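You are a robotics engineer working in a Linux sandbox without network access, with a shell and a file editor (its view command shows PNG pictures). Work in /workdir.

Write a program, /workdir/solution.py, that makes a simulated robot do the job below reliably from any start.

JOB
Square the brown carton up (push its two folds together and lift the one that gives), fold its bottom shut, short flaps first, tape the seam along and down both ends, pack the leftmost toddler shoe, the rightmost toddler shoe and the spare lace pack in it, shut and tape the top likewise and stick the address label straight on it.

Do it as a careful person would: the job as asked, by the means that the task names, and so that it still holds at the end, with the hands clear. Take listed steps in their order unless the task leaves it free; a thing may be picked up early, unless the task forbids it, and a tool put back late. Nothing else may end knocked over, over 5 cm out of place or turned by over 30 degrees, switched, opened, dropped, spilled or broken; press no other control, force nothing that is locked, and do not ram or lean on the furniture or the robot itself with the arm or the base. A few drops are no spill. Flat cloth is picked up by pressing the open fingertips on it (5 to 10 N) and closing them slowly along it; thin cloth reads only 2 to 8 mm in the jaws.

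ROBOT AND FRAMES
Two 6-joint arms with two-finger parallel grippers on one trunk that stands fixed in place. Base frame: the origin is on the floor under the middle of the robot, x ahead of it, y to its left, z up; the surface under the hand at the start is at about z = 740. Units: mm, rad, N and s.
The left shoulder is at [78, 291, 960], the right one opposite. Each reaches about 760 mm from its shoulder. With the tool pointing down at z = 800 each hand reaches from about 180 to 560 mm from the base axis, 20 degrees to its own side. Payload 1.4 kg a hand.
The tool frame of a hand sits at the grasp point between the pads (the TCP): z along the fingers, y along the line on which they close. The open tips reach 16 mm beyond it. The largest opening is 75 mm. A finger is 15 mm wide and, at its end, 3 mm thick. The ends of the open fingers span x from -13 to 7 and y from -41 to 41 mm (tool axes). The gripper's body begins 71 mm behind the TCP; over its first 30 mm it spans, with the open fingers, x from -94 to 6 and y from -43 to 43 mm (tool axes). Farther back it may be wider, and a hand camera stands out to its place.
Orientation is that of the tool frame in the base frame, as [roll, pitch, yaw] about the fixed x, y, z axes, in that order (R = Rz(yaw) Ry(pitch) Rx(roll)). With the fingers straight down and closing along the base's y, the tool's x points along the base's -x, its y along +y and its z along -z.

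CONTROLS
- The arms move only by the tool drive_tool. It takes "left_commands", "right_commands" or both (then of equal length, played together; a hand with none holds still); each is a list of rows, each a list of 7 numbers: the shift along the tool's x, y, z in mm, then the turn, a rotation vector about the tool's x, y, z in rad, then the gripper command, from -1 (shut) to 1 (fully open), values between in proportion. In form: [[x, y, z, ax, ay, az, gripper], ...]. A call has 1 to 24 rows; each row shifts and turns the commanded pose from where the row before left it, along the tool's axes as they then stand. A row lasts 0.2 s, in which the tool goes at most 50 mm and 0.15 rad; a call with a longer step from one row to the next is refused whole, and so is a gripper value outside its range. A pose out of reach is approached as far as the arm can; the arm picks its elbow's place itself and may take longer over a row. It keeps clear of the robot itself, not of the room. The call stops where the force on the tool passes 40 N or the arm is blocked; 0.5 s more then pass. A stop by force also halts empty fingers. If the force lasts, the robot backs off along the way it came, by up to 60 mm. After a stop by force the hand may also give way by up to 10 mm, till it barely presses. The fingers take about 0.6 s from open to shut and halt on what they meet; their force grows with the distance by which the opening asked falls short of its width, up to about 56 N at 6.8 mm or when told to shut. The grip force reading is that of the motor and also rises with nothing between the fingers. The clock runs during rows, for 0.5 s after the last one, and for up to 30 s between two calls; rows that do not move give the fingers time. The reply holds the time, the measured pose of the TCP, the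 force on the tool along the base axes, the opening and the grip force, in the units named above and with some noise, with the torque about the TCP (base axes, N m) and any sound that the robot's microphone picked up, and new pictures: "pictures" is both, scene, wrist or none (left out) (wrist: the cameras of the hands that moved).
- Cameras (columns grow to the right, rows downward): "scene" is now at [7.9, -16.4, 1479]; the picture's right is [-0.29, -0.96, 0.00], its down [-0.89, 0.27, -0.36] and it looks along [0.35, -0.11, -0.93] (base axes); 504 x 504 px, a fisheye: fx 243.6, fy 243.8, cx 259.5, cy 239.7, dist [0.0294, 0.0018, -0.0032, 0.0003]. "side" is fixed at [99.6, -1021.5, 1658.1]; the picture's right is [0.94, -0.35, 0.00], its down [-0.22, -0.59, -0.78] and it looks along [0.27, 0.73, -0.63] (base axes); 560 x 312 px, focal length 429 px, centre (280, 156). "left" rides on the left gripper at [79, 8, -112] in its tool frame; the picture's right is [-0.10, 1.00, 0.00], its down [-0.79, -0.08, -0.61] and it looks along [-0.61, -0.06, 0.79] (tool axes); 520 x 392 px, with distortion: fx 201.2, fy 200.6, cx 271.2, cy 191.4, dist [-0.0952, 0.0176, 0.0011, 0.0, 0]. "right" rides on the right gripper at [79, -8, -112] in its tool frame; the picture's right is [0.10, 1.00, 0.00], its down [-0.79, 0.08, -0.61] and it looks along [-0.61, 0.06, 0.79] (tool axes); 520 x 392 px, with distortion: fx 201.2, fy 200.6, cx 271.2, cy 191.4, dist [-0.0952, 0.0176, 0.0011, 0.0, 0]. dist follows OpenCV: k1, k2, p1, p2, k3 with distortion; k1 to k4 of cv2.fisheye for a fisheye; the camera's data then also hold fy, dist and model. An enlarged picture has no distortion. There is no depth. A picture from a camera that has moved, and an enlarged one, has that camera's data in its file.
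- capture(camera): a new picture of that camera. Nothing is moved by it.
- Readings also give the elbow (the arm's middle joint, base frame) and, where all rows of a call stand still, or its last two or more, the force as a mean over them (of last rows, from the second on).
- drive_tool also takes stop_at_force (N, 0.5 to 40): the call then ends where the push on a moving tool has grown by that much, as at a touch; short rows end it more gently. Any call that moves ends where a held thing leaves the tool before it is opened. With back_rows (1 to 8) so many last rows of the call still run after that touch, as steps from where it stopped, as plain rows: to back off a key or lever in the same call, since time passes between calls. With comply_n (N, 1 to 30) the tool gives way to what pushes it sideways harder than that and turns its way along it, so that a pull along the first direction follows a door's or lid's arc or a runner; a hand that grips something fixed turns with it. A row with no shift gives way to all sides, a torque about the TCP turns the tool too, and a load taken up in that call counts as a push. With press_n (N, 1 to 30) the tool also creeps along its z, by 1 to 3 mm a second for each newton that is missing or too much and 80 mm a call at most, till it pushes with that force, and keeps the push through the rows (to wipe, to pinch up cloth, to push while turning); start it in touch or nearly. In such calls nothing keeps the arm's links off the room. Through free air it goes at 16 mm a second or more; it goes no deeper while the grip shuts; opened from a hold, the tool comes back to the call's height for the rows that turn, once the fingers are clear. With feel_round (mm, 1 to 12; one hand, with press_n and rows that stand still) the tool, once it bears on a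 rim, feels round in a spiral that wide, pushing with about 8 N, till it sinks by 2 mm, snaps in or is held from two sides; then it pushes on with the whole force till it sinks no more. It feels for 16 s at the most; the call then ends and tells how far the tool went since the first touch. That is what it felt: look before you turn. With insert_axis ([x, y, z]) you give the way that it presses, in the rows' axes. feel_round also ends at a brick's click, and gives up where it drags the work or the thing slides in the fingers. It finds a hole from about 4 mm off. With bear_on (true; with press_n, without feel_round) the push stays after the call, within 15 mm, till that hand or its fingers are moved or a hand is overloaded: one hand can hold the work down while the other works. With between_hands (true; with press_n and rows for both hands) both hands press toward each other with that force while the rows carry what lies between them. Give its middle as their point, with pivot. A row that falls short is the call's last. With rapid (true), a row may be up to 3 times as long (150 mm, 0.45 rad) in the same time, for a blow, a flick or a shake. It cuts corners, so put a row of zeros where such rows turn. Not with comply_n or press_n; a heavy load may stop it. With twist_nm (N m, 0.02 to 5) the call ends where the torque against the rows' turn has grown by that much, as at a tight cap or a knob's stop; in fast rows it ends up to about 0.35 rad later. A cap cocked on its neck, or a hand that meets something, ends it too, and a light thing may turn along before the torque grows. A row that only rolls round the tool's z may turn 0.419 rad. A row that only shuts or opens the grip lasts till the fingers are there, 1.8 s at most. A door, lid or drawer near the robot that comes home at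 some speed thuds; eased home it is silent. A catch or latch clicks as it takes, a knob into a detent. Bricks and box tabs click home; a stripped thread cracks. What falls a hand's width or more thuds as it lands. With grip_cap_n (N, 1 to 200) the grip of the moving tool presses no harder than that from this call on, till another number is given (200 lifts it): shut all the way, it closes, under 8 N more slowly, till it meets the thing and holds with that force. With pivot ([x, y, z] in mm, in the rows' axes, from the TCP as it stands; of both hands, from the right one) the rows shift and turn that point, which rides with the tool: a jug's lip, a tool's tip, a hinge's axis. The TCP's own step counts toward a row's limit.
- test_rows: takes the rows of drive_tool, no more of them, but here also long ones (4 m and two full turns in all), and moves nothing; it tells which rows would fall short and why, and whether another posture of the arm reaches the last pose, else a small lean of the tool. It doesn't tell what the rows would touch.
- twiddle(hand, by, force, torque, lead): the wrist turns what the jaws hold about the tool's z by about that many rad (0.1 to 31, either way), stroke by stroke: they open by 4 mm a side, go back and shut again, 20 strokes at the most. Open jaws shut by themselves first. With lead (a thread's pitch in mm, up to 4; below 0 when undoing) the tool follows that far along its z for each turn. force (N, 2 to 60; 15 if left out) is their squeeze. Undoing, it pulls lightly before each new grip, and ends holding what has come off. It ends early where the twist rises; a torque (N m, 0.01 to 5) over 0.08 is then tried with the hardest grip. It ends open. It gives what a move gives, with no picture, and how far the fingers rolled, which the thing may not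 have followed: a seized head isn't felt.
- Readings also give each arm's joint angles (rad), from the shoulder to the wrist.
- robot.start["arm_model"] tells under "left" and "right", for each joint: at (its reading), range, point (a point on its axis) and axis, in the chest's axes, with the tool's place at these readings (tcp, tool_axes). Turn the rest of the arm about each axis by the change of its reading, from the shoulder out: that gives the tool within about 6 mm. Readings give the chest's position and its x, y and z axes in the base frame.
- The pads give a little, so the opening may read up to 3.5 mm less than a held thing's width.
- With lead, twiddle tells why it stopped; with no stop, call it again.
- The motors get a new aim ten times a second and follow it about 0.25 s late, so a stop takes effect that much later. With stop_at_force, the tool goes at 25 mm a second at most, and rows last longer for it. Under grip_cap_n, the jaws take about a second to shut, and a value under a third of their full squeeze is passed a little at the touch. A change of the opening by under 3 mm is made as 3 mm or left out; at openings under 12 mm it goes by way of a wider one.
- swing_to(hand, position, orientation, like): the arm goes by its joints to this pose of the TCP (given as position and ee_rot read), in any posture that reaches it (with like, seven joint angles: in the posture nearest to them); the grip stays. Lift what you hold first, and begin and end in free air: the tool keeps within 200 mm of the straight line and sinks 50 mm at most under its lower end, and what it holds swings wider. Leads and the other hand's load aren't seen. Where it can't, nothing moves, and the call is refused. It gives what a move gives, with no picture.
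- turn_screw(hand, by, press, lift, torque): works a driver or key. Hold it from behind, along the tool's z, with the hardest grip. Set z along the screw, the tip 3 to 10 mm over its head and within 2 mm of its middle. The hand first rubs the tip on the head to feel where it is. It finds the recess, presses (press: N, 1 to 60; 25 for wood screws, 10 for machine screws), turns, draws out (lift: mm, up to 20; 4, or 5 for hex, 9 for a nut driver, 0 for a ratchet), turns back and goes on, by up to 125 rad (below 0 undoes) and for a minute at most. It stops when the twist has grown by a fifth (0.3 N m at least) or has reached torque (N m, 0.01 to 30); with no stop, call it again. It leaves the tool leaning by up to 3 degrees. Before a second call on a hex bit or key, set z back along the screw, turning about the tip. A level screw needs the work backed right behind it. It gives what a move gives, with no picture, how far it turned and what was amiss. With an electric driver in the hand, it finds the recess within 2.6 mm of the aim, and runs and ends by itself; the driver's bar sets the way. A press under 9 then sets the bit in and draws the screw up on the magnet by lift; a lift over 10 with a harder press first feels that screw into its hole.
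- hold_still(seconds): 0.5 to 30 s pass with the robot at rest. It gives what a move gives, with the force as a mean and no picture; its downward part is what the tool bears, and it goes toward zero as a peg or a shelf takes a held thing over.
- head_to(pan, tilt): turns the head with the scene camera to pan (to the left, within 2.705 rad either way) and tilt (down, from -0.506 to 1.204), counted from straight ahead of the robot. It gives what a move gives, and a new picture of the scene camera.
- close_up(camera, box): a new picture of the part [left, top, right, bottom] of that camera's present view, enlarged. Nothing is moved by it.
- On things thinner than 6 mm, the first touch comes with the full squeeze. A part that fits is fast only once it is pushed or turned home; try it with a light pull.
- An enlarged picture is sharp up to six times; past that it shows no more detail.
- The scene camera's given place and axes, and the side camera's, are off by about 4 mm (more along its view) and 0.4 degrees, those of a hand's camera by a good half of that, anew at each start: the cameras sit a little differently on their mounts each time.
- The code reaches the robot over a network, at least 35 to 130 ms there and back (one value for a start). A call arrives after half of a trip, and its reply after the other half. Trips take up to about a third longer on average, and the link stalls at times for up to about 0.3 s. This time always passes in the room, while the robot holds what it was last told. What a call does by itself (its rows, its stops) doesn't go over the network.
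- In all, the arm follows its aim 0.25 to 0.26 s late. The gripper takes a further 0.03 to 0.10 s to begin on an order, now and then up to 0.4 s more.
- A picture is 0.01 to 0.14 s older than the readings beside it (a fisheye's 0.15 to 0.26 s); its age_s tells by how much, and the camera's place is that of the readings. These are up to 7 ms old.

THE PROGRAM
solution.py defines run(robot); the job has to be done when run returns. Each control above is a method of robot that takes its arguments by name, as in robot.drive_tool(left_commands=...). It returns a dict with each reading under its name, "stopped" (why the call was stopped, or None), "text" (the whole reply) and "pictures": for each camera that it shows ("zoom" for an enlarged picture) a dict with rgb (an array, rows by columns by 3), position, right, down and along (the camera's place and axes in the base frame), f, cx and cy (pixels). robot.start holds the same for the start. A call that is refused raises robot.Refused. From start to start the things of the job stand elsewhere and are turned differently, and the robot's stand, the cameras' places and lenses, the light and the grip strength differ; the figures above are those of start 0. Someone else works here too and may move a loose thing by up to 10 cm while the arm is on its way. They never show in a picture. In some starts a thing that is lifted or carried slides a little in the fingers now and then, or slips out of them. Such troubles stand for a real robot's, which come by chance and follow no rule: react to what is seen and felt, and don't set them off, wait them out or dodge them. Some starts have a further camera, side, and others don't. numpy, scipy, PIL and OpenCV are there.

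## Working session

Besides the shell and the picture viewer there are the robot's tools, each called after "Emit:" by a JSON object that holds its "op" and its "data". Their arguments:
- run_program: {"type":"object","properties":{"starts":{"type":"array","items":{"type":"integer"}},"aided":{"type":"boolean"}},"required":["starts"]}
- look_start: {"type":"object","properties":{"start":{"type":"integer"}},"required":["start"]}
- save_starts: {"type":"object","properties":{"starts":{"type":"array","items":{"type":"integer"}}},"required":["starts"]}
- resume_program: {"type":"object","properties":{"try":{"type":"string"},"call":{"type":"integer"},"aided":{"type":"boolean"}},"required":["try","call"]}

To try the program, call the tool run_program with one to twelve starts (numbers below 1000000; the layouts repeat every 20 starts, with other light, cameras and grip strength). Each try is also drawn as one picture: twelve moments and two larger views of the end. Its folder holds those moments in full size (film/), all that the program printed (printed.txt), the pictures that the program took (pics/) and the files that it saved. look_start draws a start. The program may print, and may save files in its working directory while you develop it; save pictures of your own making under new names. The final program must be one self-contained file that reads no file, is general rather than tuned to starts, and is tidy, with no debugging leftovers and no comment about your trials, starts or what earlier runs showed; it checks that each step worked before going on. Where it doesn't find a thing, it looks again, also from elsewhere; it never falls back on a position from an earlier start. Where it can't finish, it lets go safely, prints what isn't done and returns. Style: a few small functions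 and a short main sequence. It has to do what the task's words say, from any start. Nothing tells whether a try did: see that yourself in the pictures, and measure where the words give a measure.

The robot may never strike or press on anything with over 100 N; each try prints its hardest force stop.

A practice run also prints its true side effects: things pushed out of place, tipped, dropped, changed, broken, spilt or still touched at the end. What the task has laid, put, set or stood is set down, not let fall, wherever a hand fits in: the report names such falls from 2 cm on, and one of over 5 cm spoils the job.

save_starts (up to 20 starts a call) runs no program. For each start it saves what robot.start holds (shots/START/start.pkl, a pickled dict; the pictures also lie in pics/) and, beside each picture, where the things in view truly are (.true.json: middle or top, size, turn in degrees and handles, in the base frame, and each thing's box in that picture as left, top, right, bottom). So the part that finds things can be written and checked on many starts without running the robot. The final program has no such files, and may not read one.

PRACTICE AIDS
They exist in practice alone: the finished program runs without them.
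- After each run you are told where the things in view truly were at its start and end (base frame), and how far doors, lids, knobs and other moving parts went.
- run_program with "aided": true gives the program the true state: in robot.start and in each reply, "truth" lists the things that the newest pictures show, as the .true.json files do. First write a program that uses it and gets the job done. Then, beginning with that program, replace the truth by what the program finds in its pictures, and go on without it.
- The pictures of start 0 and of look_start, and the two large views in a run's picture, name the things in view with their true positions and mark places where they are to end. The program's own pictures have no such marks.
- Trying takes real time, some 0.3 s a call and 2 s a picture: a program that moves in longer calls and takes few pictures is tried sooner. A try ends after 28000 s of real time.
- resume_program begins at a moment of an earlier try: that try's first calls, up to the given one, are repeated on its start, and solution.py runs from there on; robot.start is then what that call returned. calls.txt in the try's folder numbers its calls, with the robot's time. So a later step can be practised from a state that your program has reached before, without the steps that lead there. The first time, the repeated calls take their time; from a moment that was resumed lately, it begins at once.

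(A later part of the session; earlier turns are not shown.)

```bash
cd /workdir; cat sol/c_flat.py sol/d_box.py
```

```text
# ---------------------------------------------------------------- the flat carton

UPRIGHT = tool(-Z, -Y)
FLAT_AREA = patch(-FOLD, FOLD, -136, 136)
FOLD_HANDS = patch(-FOLD - 85, -FOLD, 0, 80), patch(FOLD, FOLD + 25, -15, 40)      # the room that they need


def at_rest(hand, swing=0):
    out = heading(swing)
    return Goal(SHOULDER[hand] + (175 + abs(swing)) * out + 70 * Z, tool(slant(out, 10), -out))


def rest_hands(arms):
    """Both hands up, and out of the head's view."""
    rest = {"left": at_rest("left"), "right": at_rest("right", -65)}
    rest = {hand: goal for hand, goal in rest.items() if np.linalg.norm(arms[hand].place() - goal.point) > 30}
    low = {hand: Z * (930 - arms[hand].place()[2]) for hand in rest if arms[hand].place()[2] < 920}
    if low:
        arms.shift(30, **low)
    if rest:
        arms.travel(rest)


def look_for(arms, eyes, kind, count=1):
    """Things of a kind: seen by the head, or else by a hand's camera from several sides."""
    hand = "right" if kind is GUN else "left"
    middle, within = (vec(280, -480, TABLE), 380) if kind is GUN else (vec(450, -20, TABLE), 500)
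    found = eyes.find(kind, middle, within, count)
    for swing in (-65, -30, 0, -90) if kind is GUN else (-30, 30, 0):
        if len(found) == count:
            break
        arms.travel({hand: at_rest(hand, swing)})
        found = eyes.find(kind, middle, within, count)
        if len(found) < count:
            found = locate(eyes.peek(hand, arms[hand].tcp * [1, 1, 0] + vec(*100 * heading(swing)[:2], TABLE)), kind, middle, within, count)
    if len(found) < count:
        raise Trouble(f"the {kind.name} can't be found")
    eyes.places[kind.name] = sorted(found, key=lambda thing: -thing.origin[1])
    return eyes.places[kind.name][0]


def look_round(arms, eyes):
    rest_hands(arms)
    for kind, count in ((SHOE, 2), (PACK, 1), (LABEL, 1), (GUN, 1)):
        look_for(arms, eyes, kind, count)
    eyes.survey()


def squaring_spot(eyes, flat):
    """Where the flat carton, square to the robot, and the hands at its folds have room."""
    def cost(spot):
        rooms = (*[eyes.room(spot.at(area)) for area in (FLAT_AREA, *FOLD_HANDS)], spot.origin[0] - 302,
                 min(eyes.room(flat.toward(spot, part).at(FLAT_AREA)) for part in np.linspace(0.15, 1, 7)))
        return flat.apart(spot) + sum(max(0, 20 - room)**2 for room in rooms) / 2
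    return min((Frame(x, y, TABLE, -90) for x, y in grid(range(316, 401, 8), range(-330, -60, 8))), key=cost)


def slide_flat(arms, flat, end):
    """Press a fingertip of each hand on the flat carton, far apart, and take it along."""
    places = patch(-FOLD + 25, FOLD - 25, -110, 110, 10)
    places = places[np.minimum(flat.at(places), end.at(places))[:, 0] > 280]
    across = flat.toward(end, 0.5).at(places)[:, 1]

    def tips(part, up, press=0, drag=0):
        step = {}
        for hand, k in SIDE.items():
            point = places[np.argmax(k * across)] + up * Z
            way = flat.toward(end, part + 0.1).at(point) - flat.toward(end, part - 0.1).at(point)
            push = drag * way / (np.linalg.norm(way) + 1) - Z * press
            step[hand] = Goal(flat.toward(end, part).at(point), tool(slant(X, 4), -X), 0, push)
        return step
    arms.travel(tips(0, 90))
    arms.settle(tips(0, 15))
    arms.move(tips(0, 0), tips(0, 0, 5), speed=6, wait=1)
    arms.move(*[tips(part, 0, 5, 3.5) for part in np.linspace(0.2, 1, 5)], speed=10, wait=2)
    arms.move(tips(1, 0), tips(1, 30), speed=10)


def lay_out(arms, eyes):
    """Bring the flat carton to where there is room to square it up."""
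    spot = None
    for _ in range(7):
        rest_hands(arms)
        flat = look_for(arms, eyes, FLAT)
        spot = spot or squaring_spot(eyes, flat)
        if flat.apart(spot) < 20 and flat.at(FLAT_AREA)[:, 0].min() > 170:
            return flat
        slide_flat(arms, flat, flat.toward(spot, 1 / np.ceil(flat.apart(spot) / 130)))
    raise Trouble("the flat carton doesn't come free")


def fold_stop(flat, point, lean, push=NIL):
    """The left fingertip as a stop at the left fold."""
    return flat.goal(point, tool(slant(X, lean), -Y), 0, push, 16 * Z)


def clamp_folds(arms, flat):
    """Set a fingertip on the table beside each fold, and push the carton against the left one."""
    def tips(up, press, gap=16, push=0):
        return {"left": fold_stop(flat, vec(-FOLD - 8, 0, up), 37, push * X - press * Z),
                "right": flat.goal(vec(FOLD - 2 + gap, 0, up + 16), UPRIGHT, 0, -push * X - press * Z * 0.7, NIL)}
    arms.travel(tips(100, 0))
    arms.settle(tips(15, 0))
    arms.move(tips(0, 0), tips(0, 3.5), speed=5, wait=1)
    arms.move(tips(0, 3.5, -22), tips(0, 3.5, -16, 9), speed=5, wait=2)
    if abs(span(arms) - 2 * FOLD + 3) > 20:
        raise Trouble("the fingertips aren't at the folds")
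    return flat.moved(-16, 0, 0)


def span(arms):
    return np.linalg.norm(arms.left.place(16 * Z) - arms.right.place(16 * Z))


def square_up(arms, eyes):
    """Push the folds together, lift the right one over its dead point and bend the creases well past square."""
    flat = clamp_folds(arms, lay_out(arms, eyes))
    stop, start, width = flat.local(arms.left.place(16 * Z)), flat.local(arms.right.tcp), span(arms)

    def corner(deg, slid):
        return start + vec(170 * (cos(deg) - 1) + slid - 5, 0, 170 * sin(deg) - 2)

    def hold(deg, slid, push):
        return fold_stop(flat, stop + (vec(slid, 0, 6) if slid else 0), np.clip(deg - 60, 37, 52), push * X - Z * (0 if slid else 2))

    def lift(deg, slid, push, jaw=0):
        below = 14 + 0.3 * np.clip(deg - 25, 0, 30)
        point = corner(deg, slid) + vec(1 + 0.28 * below + jaw / 2, 0, 16 - below)
        return {"left": hold(deg, slid, push),
                "right": flat.goal(point, UPRIGHT, jaw, -push * unit(corner(deg, 0) - stop - 13 * Z), NIL)}

    def fork(deg, push, slid=70, out=0, drag=0):
        turn = tool(slant(X, deg / 2 - 90), -Y)
        depth = 25 * cos(deg / 2) / sin(deg / 2) - 16 - out
        return {"right": flat.goal(corner(deg, slid) + turn[:, 2] * depth, turn, 50, turn[:, 2] * push - X * drag, NIL)}
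    for most in (16.5, 18.5, 20.5):
        arms.move(lift(8, 0, 12), lift(8, 0, most), speed=6, wait=7)
        arms.move(lift(15, 0, 12), lift(25, 0, 8), lift(40, 0, 5), speed=6)
        print("   span", most, span(arms) - width)
        if span(arms) < width - 10:
            break
    if not 10 < width - span(arms) < 42:
        raise Trouble("the carton doesn't open")
    arms.move(*[lift(deg, 0, push) for deg, push in ((60, 3), (80, 2))], speed=8)
    arms.move(lift(80, 1, 1), lift(80, 70, 1), lift(90, 70, 1, 25), lift(100, 70, 1, 50), speed=10, wait=1)
    leaning = tool(slant(X, -40), -Y)
    arms.move({"right": flat.goal(corner(100, 70) + vec(6, 0, 6), leaning, 50, NIL, vec(0, 25, 16))}, speed=8, wait=1)
    arms.move(*[{**fork(deg, 2), "left": hold(deg, 70, 2)} for deg in (100, 113)], speed=8, wait=1)
    arms.shift(12, left=flat.turn @ vec(-130, 0, 200))
    slid = 70 - np.clip(-258 - flat.origin[1], 0, 80)
    arms.move(fork(125, 3), fork(135, 3), fork(143, 3), speed=8, wait=10)
    arms.move(fork(136, 2, slid, drag=min(2, (70 - slid) / 10)), speed=8, wait=2)
    arms.move(*[fork(deg, 0, slid, out) for deg, out in ((130, 0), (115, 0), (100, 5), (90, 15), (90, 60))], speed=8)
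    rest_hands(arms)
    eyes.box = flat.moved(slid - 85, 0, ON_SIDE - TABLE)
    if abs(eyes.carton(OPEN).shear) > 20:
        raise Trouble("the carton doesn't stay square")


# ---------------------------------------------------------------- turning the carton
# A carton's frame is at the middle of its walls, with x along the seam toward the right hand.

OPEN, AJAR, SHUT = (0, 0, 0, 0), (90, 90, 45, 45), (90, 90, 90, 90)       # the upper flaps' angles
STATIONS = [(430, -180, -48), (445, -140, -45), (410, -210, -51), (455, -105, -41), (390, -235, -55),
            (375, -255, -58), (415, -150, -48)]       # where both arms reach all round the carton, best first


def station(eyes, z):
    """Where the carton has room to be folded and taped."""
    def room(spot):
        return min(eyes.room(spot.at(patch(-124, 124, -89, 89))) - 25, eyes.room(spot.at(patch(-200, 215, -40, 40))), 25)
    return max((Frame(x, y, z, deg) for x, y, deg in STATIONS), key=room)


def packing_spot(eyes):
    def room(spot):
        corners = spot.at(patch(-124, 124, -89, 89))
        return min(eyes.room(corners), corners[:, 0].min() - 140, 65)
    return max((station(eyes, ON_BOTTOM).moved(-70, -aside, 0) for aside in (0, 15, 30, 45, 60)), key=room)


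def swing(arms, start, end, clear):
    """Lift the carton between two fingertips, so that it swings a quarter turn, and set it down.
    The frames are those of the axle between the fingertips."""
    turns = {"left": spin(Y, -45) @ tool(slant(-Y, 57), -X), "right": spin(Y, 25) @ tool(slant(Y, 57), -X)}

    def axle(frame, height=None, push=6.0, gap=0):
        up = TABLE + height - frame.origin[2] if height else 0
        return {hand: frame.goal(vec(0, k * (88 + gap), up), turns[hand], 0, push * vec(0, -k, 0.09), 16 * Z)
                for hand, k in SIDE.items()}
    arms.travel(axle(start, 280, 0, 50))
    arms.settle(axle(start, None, 0, 28))
    arms.move(axle(start, None, 0), axle(start), speed=6, wait=2)
    arms.move(axle(start, clear - 50), axle(start, clear, 5), speed=9, wait=8)
    spy("turn")
    arms.move(*[axle(start.toward(end, part), clear, 5) for part in (0.5, 1)], speed=12, wait=4)
    spy("turn")
    arms.move(axle(end, None, 5), speed=6, wait=2)
    arms.move(axle(end, None, 0), axle(end, None, 0, 30), speed=8)
    arms.move(axle(end, 290, 0, 50))
    rest_hands(arms)


def turn_on_end(arms, eyes):
    box, spot = eyes.carton(SHUT), station(eyes, ON_END).moved(25, -5, 0)
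    swing(arms, box.moved(-72, 0, -20), spot.moved(-20, 0, 64), 255)
    eyes.box = spot
    eyes.carton(OPEN)
    if eyes.tape_on(patch(-120, -60, -8, 8, 124)) > 0.5:
        eyes.box = station(eyes, ON_FLAPS)
        raise Trouble("the carton hasn't swung round")


def turn_on_bottom(arms, eyes):
    box, spot = eyes.carton(), packing_spot(eyes)
    swing(arms, box.moved(-90, 0, -4), spot.moved(0, 0, 80), 222)
    eyes.box = spot
    eyes.carton()
    if eyes.tape_on(grid([-124], [-8, 8], range(-45, -15, 5))) < 0.2:
        eyes.box = box
        raise Trouble("the carton hasn't swung round")


def stand_up(arms, eyes):
    """Take the lying carton by its upper bottom flap, turn its bottom up and stand it on its station."""
    tube, spot = eyes.carton(), station(eyes, ON_FLAPS)

    def hold(frame, tipped, flare, up, back=0, jaw=0):
        tip, inward = spin(X, -tipped), vec(0, cos(flare), -sin(flare))
        fingers = inward * cos(58) + X * sin(58)
        height = TABLE + 136 * sin(tipped) + 88 * cos(tipped) + up
        return {"left": Frame(*frame.origin[:2], height, frame.deg).goal(
            tip @ (vec(-28, -113, 86) - fingers * back), tip @ tool(fingers, inward), jaw, NIL, NIL)}
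    arms.travel(hold(tube, 0, 35, 55, 70, 62))
    arms.settle(hold(tube, 0, 35, -18, 70, 62))
    arms.move(hold(tube, 0, 35, 2, -3, 62), speed=8, trim=3)
    arms.move(hold(tube, 0, 35, 14), speed=8, wait=3)
    if not 1.2 < arms.left.opening < 9:
        raise Trouble("the left hand missed the flap")
    arms.left.load = NIL, 1.1
    clear = tube.moved(0, 25, 0)
    arms.move(*[hold(clear, tipped, 8, 22) for tipped in (18, 30)], speed=15)
    arms.move(*[hold(clear.toward(spot, part), tipped, 8, 22)
                for tipped, part in ((45, 0), (60, 0.1), (75, 0.3), (90, 0.6), (90, 1))], speed=15)
    arms.left.load = NIL, 0
    arms.move(hold(spot, 90, 6, -6), speed=6, wait=1)
    arms.grip("left", 62)
    arms.move(hold(spot, 90, 6, 100, jaw=62), speed=15)
    rest_hands(arms)
    eyes.box = spot
    eyes.carton()


# ---------------------------------------------------------------- flaps

TO_SQUARE, PAST_SQUARE = [-24, 0, 16, 35, 55, 75, 90], [108, 126, 144, 158]


def aslant(along, across, camera):
    """A tool that points down, by so many degrees along the seam and across it."""
    return tool(vec(sin(along) / cos(along), sin(across) / cos(across), -1), heading(camera))


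# A folder tells for each angle of its flap: the hand, the flap's side, the tool's axes, its opening, the force
# and the place along the flap.

def left_folder(deg):
    return "left", -X, aslant(np.interp(deg, [0, 90, 130, 158], [42, 40, 28, 15]), 0, 180), 0, 2 + deg / 40, 0


def right_folder(deg):
    knots = [5, -12, -20, -8], [28, 24, 22, 12], [-75, -62, -52, -55]
    return "right", X, aslant(*[np.interp(deg, [0, 90, 130, 158], k) for k in knots]), 0, 2 + deg / 40, 0


def keeper(deg):
    return "right", X, aslant(4, 0, -147), 0, 2 + deg / 40, -42


def back_folder(deg):
    return "left", Y, aslant(50, -45, -170), 0, 4 + deg / 30, 35


def front_folder(deg):
    return "right", -Y, aslant(0, 45, -90), 66, 4 + deg / 30, 10


def folding(arms, box, folders, deg, push=1, up=0):
    """A hand that folds nothing holds the carton where it is, against the other's push."""
    step = {}
    for hand, side, turn, jaw, force, along in (folder(deg) for folder in folders):
        point, normal = on_flap(side, deg, 66, along, 6.5)
        step[hand] = goal = box.goal(point + up * Z, turn, jaw, -normal * force * push * np.clip(deg / 12, 0, 1))
    for hand in SIDE.keys() - step.keys():
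        down = arms[hand].goal.push * Z
        step[hand] = arms[hand].goal._replace(push=down - goal.push * [1, 1, 0] * (0.5 if down.any() else 1))
    return step


def fold(arms, box, folders, stops):
    arms.travel(folding(arms, box, folders, stops[0] - 4, 0, 60))
    arms.settle(folding(arms, box, folders, stops[0], 0), within=4)
    for last, deg in zip(stops, stops[1:]):
        arms.move(*[folding(arms, box, folders, d) for d in ((last + deg) / 2, deg)], speed=10, trim=6, wait=8 * (deg > 155))
    spy("box")


def let_spring(arms, box, folders, deg):
    steps = [folding(arms, box, folders, d, 0) for d in range(deg - 20, 20, -20)]
    arms.move(*steps, folding(arms, box, folders, 30, 0, 55), speed=15)


def wall_stop(box, gap=0, up=0):
    """The left hand's open fingertips against the left wall."""
    return {"left": box.goal(vec(-127 - gap, 0, 25 + up), aslant(42, 0, 180), 66)}


def pinch(box, up=-6, jaw=None, push=NIL):
    """The right hand at the right flap."""
    turn = tool(slant(Y, 35), -Y)
    return {"right": box.goal(on_flap(X, 0, 72, off=1.75)[0] - turn[:, 2] * up, turn, jaw, push, NIL)}


def lead(arms, box, spot):
    """Take the open carton by its right flap and slide it to a spot."""
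    arms.travel(pinch(box, 80, 60))
    arms.settle(pinch(box, 50))
    arms.move(pinch(box), speed=12, wait=1, trim=3)
    if not 1.2 < arms.grip("right", 0) < 9:
        raise Trouble("the right hand missed the flap")
    arms.move(*[pinch(box.toward(spot, part)) for part in np.linspace(0.2, 1, 5)], speed=10, wait=1)


def let_go_of_flap(arms, box):
    arms.grip("right", 50)
    arms.move(pinch(box, 70), speed=15)


def wedge_square(arms, box, spot):
    """With the right flap held, draw the walls square and fold the left flap in, where it keeps them so."""
    def wedge(frame, deg, force, up=0):
        point, normal = on_flap(-X, deg, 70, -25, 3.5)
        return {"left": frame.goal(point + up * Z, tool(slant(X, 24), Y), 40, -normal * force, vec(-3, -20, 16)),
                **pinch(spot, push=normal * force * [1, 1, 0])}
    arms.travel(wedge(box, -15, 0, 70))
    arms.settle({"left": wedge(box, -15, 0, 35)["left"]})
    arms.move(wedge(box, -15, 0), wedge(box, 0, 0), wedge(box, 10, 2), wedge(spot, 14, 2), wedge(spot, 30, 3),
              wedge(spot, 52, 4), speed=8)
    arms.move(wedge(spot, 30, 0), wedge(spot, 10, 0), wedge(spot, 10, 0, 50), speed=15)


def fold_left_flap(arms, eyes):
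    spot = station(eyes, eyes.box.origin[2])
    lead(arms, eyes.carton(), spot)
    eyes.box = spot
    if spot.origin[2] == ON_FLAPS:
        wedge_square(arms, eyes.carton(), spot)
    box = eyes.carton()
    fold(arms, box, [left_folder], TO_SQUARE + PAST_SQUARE)
    let_spring(arms, box, [left_folder], 158)
    let_go_of_flap(arms, box)


def fold_right_flap(arms, eyes):
    box = eyes.carton((90, 0, 0, 0))
    arms.travel(wall_stop(box, 35, 135))
    arms.settle(wall_stop(box, 25))
    arms.move(wall_stop(box), speed=8)
    fold(arms, box, [right_folder], TO_SQUARE + [96])
    let_spring(arms, box, [right_folder], 96)
    arms.move(wall_stop(box, 30), wall_stop(box, 35, 135))
    if box.origin[2] == ON_FLAPS:
        fold(arms, box, [left_folder, right_folder], [35, 65, 90] + PAST_SQUARE)
        let_spring(arms, box, [left_folder, right_folder], 158)
    eyes.flaps = (90, 90, 0, 0)


def flap_end(box, side, deg, back=0, jaw=None, press=0):
    """The level left hand at the left end of a long flap."""
    point, hinge = (on_flap(side, deg, out, 0, 1.75)[0] for out in (67, 0))
    turn = tool(X + 0.18 * unit(hinge - point), hinge - point)
    return {"left": box.goal(point - 104 * X - back * turn[:, 2], turn, jaw, -press * Z, NIL)}


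def steer(arms, eyes, side, deg):
    """Take a long flap by its end and slide the carton to its station. Tell where that is by the hand's readings."""
    held, spot = eyes.carton(), station(eyes, eyes.box.origin[2])
    arms.travel(flap_end(held.moved(0, 0, 45), side, deg, 70, 56))
    arms.settle(flap_end(held, side, deg, 55))
    arms.move(flap_end(held, side, deg), speed=10, wait=1, trim=3)
    if not 1.2 < arms.grip("left", 0) < 9:
        raise Trouble("the left hand missed the flap")
    for _ in range(3):
        box, last = eyes.carton(), held
        if box.apart(spot) < 12:
            break
        held = Frame(*spot.at(box.local(held.origin)), held.deg + spot.deg - box.deg)
        arms.move(*[flap_end(last.toward(held, part), side, deg) for part in (0.3, 0.7, 1)], speed=10, wait=1)
    return held


def let_go_of_end(arms, held, side, deg):
    arms.grip("left", 36)
    arms.move(flap_end(held, side, deg, 55), flap_end(held.moved(0, 0, 45), side, deg, 70), speed=15)


def roll_flap(arms, eyes, side):
    """The empty carton would tip under a push, so the hand turns the flap while it bears down."""
    rest_hands(arms)
    held = steer(arms, eyes, side, 0)
    arms.move(*[flap_end(held, side, deg, press=6) for deg in (0, 15, 30, 45, 60, 75, 86)], speed=8, wait=12)
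    spy("box")
    arms.move(flap_end(held, side, 65, press=4), flap_end(held, side, 46), speed=10)
    let_go_of_end(arms, held, side, 46)
    eyes.flaps = AJAR if side[1] < 0 else (90, 90, 45, 0)
    spy("box")


def fold_long_flaps(arms, eyes):
    """Goods keep the right flap from being bent well past square, so it is held down meanwhile."""
    box = eyes.carton((90, 50, 0, 0))
    fold(arms, box, [keeper], TO_SQUARE[3:])
    arms.bear("right", -16 * Z)
    fold(arms, box, [back_folder], TO_SQUARE)
    arms.bear("left", -17 * Z)
    let_spring(arms, box, [keeper], 94)
    fold(arms, box, [front_folder], TO_SQUARE)
    arms.bear("right", -15 * Z)
    spy("box")
    let_spring(arms, box, [back_folder, front_folder], 90)


def straddle(box, up, press=0):
    """The left hand's open fingertips on both long flaps."""
    return {"left": box.goal(vec(-65, 0, TOP + up), tool(slant(X, 28 + up / 8), -X), 72, -press * Z, vec(4, 0, 16))}


def hold_shut(arms, box):
    arms.move(straddle(box, 95), speed=40)
    arms.settle(straddle(box, 70))
    for up, press in ((45, 2), (30, 8), (12, 14), (0, 18), (0, 20)):
        arms.move(straddle(box, up, press), speed=6, trim=5)


def spy(tag):
    pass


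def log(*words):
    print(*words, file=open("log.txt", "a"))
```

```bash
cd /workdir; cat sol/e_tape.py sol/f_pack.py sol/h_run.py dev/full.py dev/harness.py
```

```text
# ---------------------------------------------------------------- taping
# The gun's frame is at its middle as it lies on its side, with x from the handle to the roller.

ROLLER, HANDLE, GUN_WEIGHT = vec(141, -50, 0), vec(-50, -17.5, -4), (vec(25, 0, 0), 4.6)
GUN_GRASP = tool(slant(X, 5), X)
LANE = np.r_[grid(range(-116, 117, 3), [-6, 6], [TOP + 1]), grid([-124], [-6, 6], range(14, 42, 3))]


def in_hand(point):
    return (point - HANDLE) @ GUN_GRASP


def at_gun(gun, up, jaw=None):
    return {"right": gun.goal(HANDLE + (29 + up) * Z, GUN_GRASP, jaw, NIL, NIL)}


def come_over(arms, eyes, hand, kind, above):
    """Bring a hand over the place where a thing was last seen, and follow it up with the hand's camera."""
    places = eyes.places[kind.name]
    arms.travel(above(places[0], 150))
    for _ in range(4):
        last = places[0]
        arms.settle(above(last, 0), within=4)
        found = locate(eyes.peek(hand, last.origin), kind, last.origin, 140, len(places))
        if not found:
            arms.move(above(last, 150))
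            rest_hands(arms)
            look_for(arms, eyes, kind, len(places))
            break
        places[0] = min(found, key=last.apart)
        if last.apart(places[0]) < 45:
            return places[0]
    raise Trouble(f"the {kind.name} isn't where it was")


def take_gun(arms, eyes):
    gun = come_over(arms, eyes, "right", GUN, lambda gun, up: at_gun(gun, 70 + 0.7 * up, 60))
    arms.settle(at_gun(gun, 0), speed=10)
    if not 16 < arms.grip("right", 0) < 28:
        raise Trouble("the right hand missed the tape gun")
    arms.right.load = in_hand(GUN_WEIGHT[0]), GUN_WEIGHT[1]
    arms.move(at_gun(gun, 10), at_gun(gun, 170), speed=12)
    return gun


def put_gun_back(arms, gun):
    arms.travel(at_gun(gun, 230), 25)
    arms.settle(at_gun(gun, 30), speed=15)
    arms.move(at_gun(gun, 2), speed=6, trim=2)
    arms.right.load = NIL, 0
    arms.move(at_gun(gun, 0), speed=5, wait=1)
    arms.grip("right", 55)
    arms.move(at_gun(gun, 50), at_gun(gun, 170), speed=20)


class Roller:
    """Guides the gun's roller in the carton's frame: by place along a face, by force into it."""

    def __init__(self, arms, box):
        self.arms, self.box, self.at = arms, box, in_hand(ROLLER)
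        self.x, self.z, self.force = 0, 0, NIL

    def goal(self, x, z, pitch, push=NIL, y=0):
        nose = vec(cos(pitch), 0, -sin(pitch))
        return {"right": self.box.goal(vec(x, y, z), np.c_[nose, np.cross(-Y, nose), -Y] @ GUN_GRASP, 0, push, self.at)}

    def go(self, x, z, pitch, push_x=None, push_z=None, speed=6):
        """Where no push is given, the force that the last step lacked is added."""
        push = vec(self.force[0] if push_x is None else push_x, self.force[1], self.force[2] if push_z is None else push_z)
        self.arms.move(self.goal(x, z, pitch, push), speed=speed)
        self.force = push + self.arms.right.strain() @ self.box.turn
        self.x, y, self.z = self.box.local(self.arms.right.place(self.at))
        log("  %d %d %d > %d %d %d F" % (x, z, pitch, self.x, y, self.z), *self.force.round(1), self.arms.heard.split("\n")[0], truly(self))

    def correct(self, x, z):
        """Take the roller to be at (x, z), as felt from the carton's faces."""
        self.at = self.at + self.box.turn @ vec(x - self.x, 0, z - self.z) @ self.arms.right.turn
        self.x, self.z = x, z

    def align(self, eyes):
        """See how far to the side the roller truly is."""
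        arm, across = self.arms.right, self.box.turn[:, 1]
        off = (eyes.roller() - arm.place(self.at)) @ across
        self.at = self.at + off * across @ arm.turn


def side_hold(box, up, press=0):
    """The left fingertip on the back flap, out of the gun's way."""
    return {"left": box.goal(vec(-75, 64, TOP + 3 + up), aslant(36, -46, -170), 0, -press * Z)}


def tape_first_end(roller):
    """Press the tape on the right end wall, roll up it and over the edge."""
    roller.go(168, -12, 92, 0, 0, speed=15)
    roller.go(146, -12, 92, -1.5)
    for push in (-3, -5.5):
        roller.go(roller.x, -12, 92, push)
    wall = roller.x
    for z in (4, 20, 32):
        roller.go(wall, z, 92, -5.5)
    for z in range(38, 100, 5):
        roller.go(wall, z, 92, -2.2)
        if roller.x < wall - 12:
            break
    else:
        raise Trouble("the roller doesn't come over the carton's edge")
    roller.go(wall - 17, roller.z + 2, 92, 0)
    roller.go(wall - 17, roller.z, 92, 0, -1.5)
    roller.go(wall - 17, roller.z - 3, 92, None, -7)
    roller.go(wall - 40, roller.z, 92, None, -7)
    roller.correct(roller.x + 135 - wall, 65)


def roll_to(roller, x, press=8):
    roller.go(x, roller.z, np.interp(x, [-110, -20, 60, 100], [22, 60, 88, 92]), None, -press)


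def tape_far_end(roller, eyes):
    """Roll on till the roller drops over the edge, then down the left end wall, and tip the blade into the tape."""
    top = roller.z
    for x in range(-104, -180, -7):
        roll_to(roller, x, 5.5)
        if roller.z < top - 10:
            break
    roller.go(roller.x - 10, top - 28, 18, 0, 0)
    roller.align(eyes)
    roller.go(roller.x - 3, top - 36, 18)
    roller.go(roller.x, top - 36, 18, 2)
    for down in (36, 50, 64, 78):
        roller.go(roller.x, top - down, 18, 5.5)
        if roller.force[2] < -9:
            raise Trouble("the gun catches on the carton's edge")
    for pitch in range(30, 62, 5):
        roller.go(roller.x, top - down, pitch, 5, -2)
        if "snap" in roller.arms.heard:
            break
    roller.go(roller.x - 25, top - down, 30, 0, 0, speed=10)
    roller.go(roller.x - 10, top + 25, 35, 0, 0, speed=15)


def tape_seam(arms, eyes, box):
    roller = Roller(arms, box)
    arms.travel(roller.goal(175, 110, 92), 25)
    roller.go(172, 20, 92, 0, 0, speed=15)
    roller.align(eyes)
    tape_first_end(roller)
    for x in (80, 60):
        roll_to(roller, x)
    arms.move(straddle(box, 35), speed=10)
    arms.move(side_hold(box, 35))
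    arms.settle(side_hold(box, 10))
    arms.move(side_hold(box, 0), side_hold(box, 0, 12), side_hold(box, 0, 24), speed=6, trim=3)
    for x in range(45, -91, -15):
        if x == 15:
            roller.align(eyes)
        roll_to(roller, x)
    tape_far_end(roller, eyes)
    arms.travel(roller.goal(100, 110, 88), 25)
    spy("box")
    arms.move(side_hold(box, 0), side_hold(box, 60), speed=15)
    spy("box")


def tape(arms, eyes):
    rest_hands(arms)
    if eyes.carton(AJAR).apart(station(eyes, 0)) > 25:
        let_go_of_end(arms, steer(arms, eyes, Y, 47), Y, 47)
    box = eyes.carton()
    gun = take_gun(arms, eyes)
    hold_shut(arms, box)
    spy("box")
    tape_seam(arms, eyes, box)
    put_gun_back(arms, gun)
    spy("box")
    rest_hands(arms)
    eyes.carton(SHUT)
    eyes.tape_on(LANE)


# ---------------------------------------------------------------- packing

Grasp = namedtuple("Grasp", "top height squeeze tilts")
GRASPS = {SHOE.name: Grasp(63, 30, 25, (28, 36, 44)), PACK.name: Grasp(28, 21, 10, (40, 44, 25, 10))}
FLOOR = -46.5


def at_thing(thing, kind, tilt, up=0, jaw=None):
    return {"left": thing.goal(Z * (GRASPS[kind.name].height + up), aslant(tilt, 0, 180), jaw, NIL, NIL)}


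def take(arms, eyes, kind):
    """Lift the leftmost thing of a kind, and tell the hand's tilt."""
    grasp = GRASPS[kind.name]
    tilt = min(grasp.tilts, key=lambda t: max(3, lean("left", at_thing(eyes.places[kind.name][0], kind, t)["left"])))
    thing = come_over(arms, eyes, "left", kind, lambda thing, up: at_thing(thing, kind, tilt, 72 + up, 75))
    arms.move(at_thing(thing, kind, tilt), speed=10, trim=2)
    print("   tilt", tilt, "miss", arms.left.miss())
    if arms.grip("left", 0, grasp.squeeze) < 25:
        raise Trouble(f"the left hand missed the {kind.name}")
    print("   width", arms.left.opening)
    arms.left.load = NIL, 0.8
    arms.move(at_thing(thing, kind, tilt, 70), speed=15)
    arms.shift(25, left=145 * Z + 70 * unit((SHOULDER["left"] - thing.origin) * [1, 1, 0]))
    return tilt


def pack(arms, eyes, kind, x, y, up=0):
    """Lower a thing through the middle of the opening, then aside and against the right wall."""
    box = eyes.carton()
    tilt = take(arms, eyes, kind)

    def at(x, y, up):
        return at_thing(box.moved(x, y, FLOOR), kind, tilt, up)
    arms.travel(at(25, 0, 205), 30)
    arms.settle(at(25, 0, 200))
    spy("left")
    arms.move(at(25, 0, 165), at(x, 0, 150), at(x, 0, 74), at(x + 6, y, 72), speed=10, trim=2)
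    print("   in", arms.left.miss())
    arms.move(at(x + 6, y, up - 3), speed=8, wait=1, trim=2)
    print("   down", arms.left.miss())
    arms.left.load = NIL, 0
    arms.grip("left", arms.left.opening + 14)
    eyes.places[kind.name].pop(0)
    arms.move(at(x, y, 60), at(x, 0, 85), at(x, 0, 200), speed=15)
    rest_hands(arms)
    spy("packed")


# ---------------------------------------------------------------- the job

STEPS = [
    ("find the things", look_round),
    ("square the carton up", square_up),
    ("stand it bottom up", stand_up),
    ("fold the left bottom flap", fold_left_flap),
    ("fold the right bottom flap", fold_right_flap),
    ("fold the back bottom flap", roll_flap, Y),
    ("fold the front bottom flap", roll_flap, -Y),
    ("tape the bottom", tape),
    ("turn the carton on its end", turn_on_end),
    ("turn it on its bottom", turn_on_bottom),
    ("pack the leftmost shoe", pack, SHOE, 45, 36),
    ("pack the rightmost shoe", pack, SHOE, 45, -36),
    ("pack the lace pack", pack, PACK, 72, 0, 42),
    ("fold the left top flap", fold_left_flap),
    ("fold the right top flap", fold_right_flap),
    ("fold the long top flaps", fold_long_flaps),
    ("tape the top", tape),
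]
from harness import *
import time
NAMES={'shoe':('toddler shoe',90),'lace pack':('spare lace pack',0),'label':('address label',90),'tape gun':('red tape gun',0)}
def true_box(truth,z):
    T={t['name']:t for t in truth or []}; C={}; A=[]; B=[]
    g=lambda n:T.get('brown carton'+n)
    ax=[vec(*g(' %s wall'%n)['axis']) for n in('right','back','left') if g(' %s wall'%n)]
    ax=unit(np.mean(ax,0)) if ax else -X if z==ON_SIDE else Z*np.sign(z-830)
    for n,L,k,h in(('front',A,1,51),('right',B,1,46.6),('back',A,-1,51),('left',B,-1,46.6)):
        w=g('' if n=='front' else ' %s wall'%n)
        for e,sg in(('bottom',1),('top',-1)):
            f=g(' %s %s flap'%(n,e))
            if f: L.append(-k*sg*vec(*f['axis'])); C[n]=vec(*f['pivot'])-sg*h*ax
        if w:
            C[n]=vec(*w['centre'])
            if 'pivot' in w and not L: L.append(k*unit(C[n]-w['pivot']))
    if not C or not(A or B): return None
    a=unit(C['right']-C['left']) if 'left' in C and 'right' in C else unit(np.mean(A,0)) if A else np.cross(np.mean(B,0),ax)
    b=unit(C['back']-C['front']) if 'back' in C and 'front' in C else unit(np.mean(B,0)) if B else np.cross(ax,a)
    c=np.mean([C[n]-o for n,o in(('right',121*a),('left',-121*a),('back',86*b),('front',-86*b)) if n in C],0)
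    now={''.join(w[0] for w in n.split()[2:4]):t['now'] for n,t in sorted(T.items()) if 'now' in t and 'flap' in n}
    return dict(c=c,a=a,b=b,ax=ax,now=now)
def box_text(t): return '(%.0f,%.0f,%.0f,%.0f) th%.0f '%(*t['c'],wrap(bearing(t['a'])+60,180)-60,np.degrees(np.arccos(t['a']@t['b'])))+' '.join('%s%.0f'%kv for kv in t['now'].items() if abs(kv[1])>3.5)
class Dev2(Dev):
    def __init__(s,robot):
        s.tap=Tap(robot); s.arms=Arms(s.tap); s.v={}; S.seen=s.seen; S.spy=s.spy; s.said=None
        if robot.start['time']==0: s.eyes=Eyes(s.arms); return
        s.eyes=Eyes.__new__(Eyes); s.eyes.arms=s.arms
        for f in sorted(glob.glob('/workdir/runs/*/ck_*.pkl'),key=os.path.getmtime)[::-1]:
            with open(f,'rb') as h:
                d=key(robot.start)-pickle.load(h)
                if -3<d[0]<9 and abs(d[1:]).max()<4:
                    s.tap.n,s.arms.left,s.arms.right,e,s.v=pickle.load(h); s.eyes.__dict__.update(e); print('resumed',f[14:]); return
        raise SystemExit('no checkpoint')
    def keep(s,tag,**more):
        r=s.tap.pic
        pickle.dump(dict(pic=next(iter(r['pictures'].values())),truth=r.get('truth'),arms={h:(s.arms[h].tcp,s.arms[h].turn,s.arms[h].opening) for h in SIDE},**more),open('d_%03d_%s.pkl'%(s.tap.n,tag.replace(' ','')),'wb'))
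    def seen(s,name,p,F,score,match):
        T=s.tap.pic.get('truth') or []; q='' if score>.7 and match>(.8 if name=='carton' else .65) else ' q%.2f/%.2f'%(score,match); cam=next(iter(s.tap.pic['pictures']))[0]
        if name=='carton':
            t=true_box(T,F.origin[2]); s.keep('box',**(t or {}))
            if not t: print('   box?',show(F),F.flaps.round(),q); return
            e=-F.local(t['c'])[:2]; da=wrap(F.deg-bearing(t['a']),180); txt=box_text(t)+(' ERR %s %.0f'%(e.round(),da) if abs(e).max()>6 or abs(da)>2 else '')+q
            if txt!=s.said: print('   box',txt)
            s.said=txt
        elif name=='roller':
            g=[t for t in T if t['name']=='red tape gun']; A=s.arms.right; G=A.turn@GUN_GRASP.T; r=F
            if g:
                c,h=vec(*g[0]['centre']),vec(*g[0]['handles'][0]); u=unit(h-c); v=unit(np.cross(G[:,2],u)); u0=unit(vec(-93.3,-17.4,0)); r=c+u*(ROLLER@u0)+v*(ROLLER@np.cross(Z,u0))
            s.keep('roller',p=r); print('   roller off %.0f err %.0f m%.2f'%((F-A.place(in_hand(ROLLER)))@G[:,2],(F-r)@G[:,2],match))
        else:
            s.keep(name,F=(*F.origin,F.deg)); n,o=NAMES.get(name,(None,0)); L=[t for t in T if t['name']==n]
            if not L: q and print('  ',cam,name,show(F),q); return
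            t=min(L,key=lambda t:np.hypot(*F.local(vec(*t['centre']))[:2])); e=vec(*-F.local(vec(*t['centre']))[:2],wrap(F.deg-t['yaw']-o,180))
            if cam!='z' or q or abs(e).max()>10: print('  ',cam,name,'err',e.round(),q)
    def spy(s,tag):
        if tag in('left','right'): s.tap.capture(camera=tag); s.keep(tag); return
        s.eyes.look(s.eyes.box.origin+30*Z,75); T=s.tap.pic.get('truth'); t=true_box(T,s.eyes.box.origin[2]); s.keep('spy',**(t or {}))
        if not t: return
        if tag=='packed':
            F=Frame(*t['c'],wrap(bearing(t['a'])+60,180)-60); print('    in box',[(*F.local(vec(*x['centre'])).round().astype(int).tolist(),x['tilt']) for x in T if x['name'] in('toddler shoe','spare lace pack')])
        elif tag=='turn': print('    > c',t['c'].round(),'phi %.0f'%np.degrees(np.arctan2(-t['a'][2],t['a']@heading(-50))),'b %.0f'%(57*t['b'][2]))
        elif tag=='label':
            F=Frame(*t['c'],wrap(bearing(t['a'])+60,180)-60); print('    label',[(*F.local(vec(*x['centre'])).round().astype(int).tolist(),round(wrap(x['yaw']+90-F.deg,180)),x['tilt'],x['foot_top_z']) for x in T if x['name']=='address label'])
        else: print('    >',box_text(t))
def go(robot,until=99,tries=1):
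    d=go1(robot,until,tries); d.eyes.box and d.spy('end'); return d
def go1(robot,until=99,tries=1):
    d=Dev2(robot)
    for i in range(d.v.get('next',0),min(len(STEPS),until+1)):
        try: STEPS[i][1](d.arms,d.eyes,*STEPS[i][2:]) if tries==1 else attempt(d.arms,d.eyes,*STEPS[i][1:])
        except Trouble as t: print('TROUBLE',t); return d
        d.v['next']=i+1; d.mark('%d%s'%(i,STEPS[i][1].__name__))
    return d
"dev only: loads sol/*.py into one namespace, adds checkpoints and truth eyes"
import sys,glob,pickle,json,os,types
sys.path.insert(0,'/workdir/dev'); sys.path.insert(0,'/workdir/tools')
import numpy as np
np.set_printoptions(precision=1,suppress=True,linewidth=200)
S=types.ModuleType('S'); sys.modules['S']=S
for f in sorted(glob.glob('/workdir/sol/*.py')): exec(compile(open(f).read(),f,'exec'),S.__dict__)
from S import *
import cv2
LAY=pickle.load(open('/workdir/looks/layouts.pkl','rb'))
def things(k):
    L=LAY[k]; fl=Frame(*L['flat'][0][:2],740,L['flat'][0][2]); R=[('shoe',s,(54,143,63)) for s in L['shoes']]+[('pack',L['pack'][0],(75,45,28))]
    R+=[('gun',L['gun'][0] if L['gun'] else (*fl.at(vec(365,177,0))[:2],fl.deg+180),(307,125,58))]
    l=L['label'][0]; R+=[('feeder',(*(vec(*l[:2],0)+27*heading(l[2]+90))[:2],l[2]),(120,118,75))]
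    lf=[o for o in L['other'] if 'leaflet' in o[0]]
    if lf: R+=[('leaflet',lf[0][1],(420,193,265))]
    elif k in(0,2,4,5,7,8,11,17): R+=[('leaflet',(*fl.at(vec(0,429,0))[:2],fl.deg),(420,193,265))]
    return R
class Tap:
    "counts calls, keeps checkpoints"
    def __init__(s,robot): s.r=robot; s.start=robot.start; s.Refused=robot.Refused; s.n=0; s.last=robot.start; s.truth=robot.start.get('truth')
    def __getattr__(s,name):
        def f(**k):
            r=getattr(s.r,name)(**k); s.n+=1
            if 'left_position' in r: s.last=r
            if 'truth' in r: s.truth=r['truth']
            if r.get('pictures'): s.pic=r
            if name=='drive_tool':
                x=[l for l in r['text'].split('\n') if l and not l.startswith(('time','left_','right_','chest','head pan','left joints','right joints'))]
                if x and x[0].replace(', rip','')!='heard: rip': print('   !',s.n,' '.join(x)[:150])
            return r
        return f
def slack(hand, goal):
    q = inverse(hand, goal.point - goal.turn @ goal.at, goal.turn)
    return min((q - LOW).min(), (HIGH - q).min())
def key(r): return np.r_[r['time'],r['left_position'],r['right_position']]
class Dev:
    def __init__(s,robot,Eyes=None):
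        s.tap=Tap(robot); s.arms=Arms(s.tap); s.eyes=(Eyes or TruthEyes)(s.arms); s.v={}
        if robot.start['time']>0:
            for f in sorted(glob.glob('/workdir/runs/*/ck_*.pkl'),key=os.path.getmtime)[::-1]:
                with open(f,'rb') as h:
                    k=pickle.load(h); d=key(robot.start)-k
                    if -.1<d[0]<9 and abs(d[1:]).max()<3:
                        s.tap.n,s.arms.left,s.arms.right,e,s.v=pickle.load(h); s.eyes.__dict__.update(e); print('resumed',f[9:]); break
            else: raise SystemExit('no checkpoint')
    def mark(s,name):
        with open(f'ck_{name}.pkl','wb') as h:
            pickle.dump(key(s.tap.last),h); pickle.dump((s.tap.n,s.arms.left,s.arms.right,{k:v for k,v in s.eyes.__dict__.items() if k not in('arms','r')},s.v),h)
        print('== %s: call %d t%d'%(name,s.tap.n,s.tap.last['time']))
    def show(s,tag=''):
        print('  ',tag,*['| %s miss%s w%.0f'%(h[0],s.arms[h].miss().round().astype(int),s.arms[h].opening) for h in SIDE])
    def zoom(s,cam,P,half):
        from cam import Cam
        try: c=Cam(s.tap.capture(camera=cam)['pictures'][cam])
        except s.tap.Refused: cam='scene'; c=Cam(s.tap.capture(camera=cam)['pictures'][cam])
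        u,v=c.project(np.array(P,float)); H,W=c.rgb.shape[:2]; a=half;b=half*H/W
        u=np.clip(u,a,W-a);v=np.clip(v,b,H-b)
        return s.tap.close_up(camera=cam,box=[int(x) for x in(u-a,v-b,u+a,v+b)])
def show(F): return '(%.0f,%.0f,%.0f,%.0f)'%(*F.origin,F.deg)
class TruthEyes:
    def __init__(s,arms): s.arms=arms; s.k=None
    def layout(s,k):
        s.k=k; m=np.ones((300,400),'uint8')
        for n,p,sz in things(k):
            P=Frame(*p[:2],0,p[2]).at(np.array([(i*sz[0]/2,j*sz[1]/2,0) for i,j in((1,1),(1,-1),(-1,-1),(-1,1))]))
            if n=='gun': P=Frame(*p[:2],0,p[2]).at(np.c_[[(-153,-30),(-153,-5),(-20,-5),(-10,45),(35,63),(80,45),(95,0),(135,-20),(153,-45),(150,-62),(90,-62),(-20,-32)],np.zeros(12)])
            cv2.fillPoly(m,[((P[:,1::-1]+[1000,200])/4).round().astype('int32')],0)
        s.map=4*(cv2.distanceTransform(m,cv2.DIST_L2,5)-cv2.distanceTransform(1-m,cv2.DIST_L2,5))
    def room(s,P): i=((P[...,:2]+[200,1000])/4).round().astype(int); return s.map[i[...,0],i[...,1]].min(-1)
    def zoom(s,P,half):
        u,v=np.clip(s.head.pixels(P),half,504-half)
        return s.arms.robot.close_up(camera='scene',box=[int(x) for x in(u-half,v-half,u+half,v+half)])
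    def keep(s,tag,r,**more):
        pickle.dump(dict(pic=next(iter(r['pictures'].values())),truth=r['truth'],arms={h:(s.arms[h].tcp,s.arms[h].turn,s.arms[h].opening) for h in SIDE},**more),open('d_%03d_%s.pkl'%(s.arms.robot.n,tag),'wb'))
    def truth(s,P=None,half=90):
        s.r=s.zoom(P,half) if P is not None else s.arms.robot.capture(camera='scene')
        s.T=s.r['truth']; return {t['name']:t for t in s.T}
    def survey(s):
        s.head=Picture(s.arms.call('head_to',pan=-.3,tilt=1.1)['pictures']['scene']); f=s.flat()
        s.layout(int(np.argmin([f.apart(Frame(*L['flat'][0][:2],740,L['flat'][0][2])) for L in LAY])))
        for P in((520,180),(520,-200),(300,-520)): s.keep('survey',s.zoom(vec(*P,740),100))
    def flat(s):
        T=s.truth(); T.update(s.truth(vec(350,-180,740),110)); w,k=[(T['brown carton %s wall'%n],k) for n,k in(('right',-120),('left',120),('back',-85)) if 'brown carton %s wall'%n in T][0]
        a=np.cross(Z,w['axis']); a*=-np.sign(a[1]); f=Frame(*(vec(*w['centre'])+k*a)[:2],740,bearing(a)); print('   flat',show(f)); s.keep('flat',s.r,frame=(*f.origin,f.deg)); return f
    def carton(s,guess=None):
        T=s.truth(guess.origin if guess else vec(330,-220,828),90); C={}; A=[]; B=[]
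        g=lambda n:T.get('brown carton'+n)
        ax=[vec(*g(' %s wall'%n)['axis']) for n in('right','back','left') if g(' %s wall'%n)]
        ax=unit(np.mean(ax,0)) if ax else -X if guess is None else Z*np.sign(guess.origin[2]-830)
        for n,L,k,h in(('front',A,1,51),('right',B,1,46.6),('back',A,-1,51),('left',B,-1,46.6)):
            w=g('' if n=='front' else ' %s wall'%n)
            for e,sg in(('bottom',1),('top',-1)):
                f=g(' %s %s flap'%(n,e))
                if f: L.append(-k*sg*vec(*f['axis'])); C[n]=vec(*f['pivot'])-sg*h*ax
            if w:
                C[n]=vec(*w['centre'])
                if 'pivot' in w and not L: L.append(k*unit(C[n]-w['pivot']))
        if not C: print('   box hidden'); return guess
        a=unit(C['right']-C['left']) if 'left' in C and 'right' in C else unit(np.mean(A,0)) if A else np.cross(ax,np.mean(B,0))
        b=unit(C['back']-C['front']) if 'back' in C and 'front' in C else unit(np.mean(B,0)) if B else np.cross(a,ax)
        c=np.mean([C[n]-o for n,o in(('right',120*a),('left',-120*a),('back',85*b),('front',-85*b)) if n in C],0); F=Frame(*c,wrap(bearing(a)+55,180)-55)
        s.now={''.join(w[0] for w in n.split()[2:]):t['now'] for n,t in sorted(T.items()) if 'now' in t and 'carton' in n}
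        s.keep('box',s.r,c=c,a=a,b=b,ax=ax)
        print('   box',show(F),'th%.0f'%np.degrees(np.arccos(a@b)),' '.join('%s%.0f'%(k[:2],v) for k,v in s.now.items() if abs(v)>2.5 and k[1]!='w')); return F
    def roller(s):
        g=s.truth(s.arms.right.place(in_hand(vec(60,-10,20))),60).get('red tape gun'); c,h=vec(*g['centre']),vec(*g['handles'][0]); G=s.arms.right.turn@GUN_GRASP.T; u=unit(h-c); v=unit(np.cross(G[:,2],u)); u0=unit(vec(-93.3,-17.4,0))
        p=c+u*(ROLLER@u0)+v*(ROLLER@np.cross(Z,u0)); s.keep('roller',s.r,p=p)
        return p
def truly(r):
    T={t['name']:t for t in r.arms.robot.capture(camera='scene').get('truth',[])}; g=T.get('red tape gun')
    if not g: return ''
    c,h=vec(*g['centre']),vec(*g['handles'][0]); A=r.arms.right; G=A.turn@GUN_GRASP.T; u=unit(h-c); v=unit(np.cross(G[:,2],u)); u0=unit(vec(-93.3,-17.4,0)); p=c+u*(ROLLER@u0)+v*(ROLLER@np.cross(Z,u0))
    e=np.degrees(np.cross(G@u0,u))@G
    return '| true %d %d %d dh %d %d %d rot %.1f %.1f'%(*r.box.local(p).round(),*((h-A.place(in_hand(vec(-93.3,-17.4,0))))@G).round(),e[1],e[2])
S.truly=lambda r:''
```

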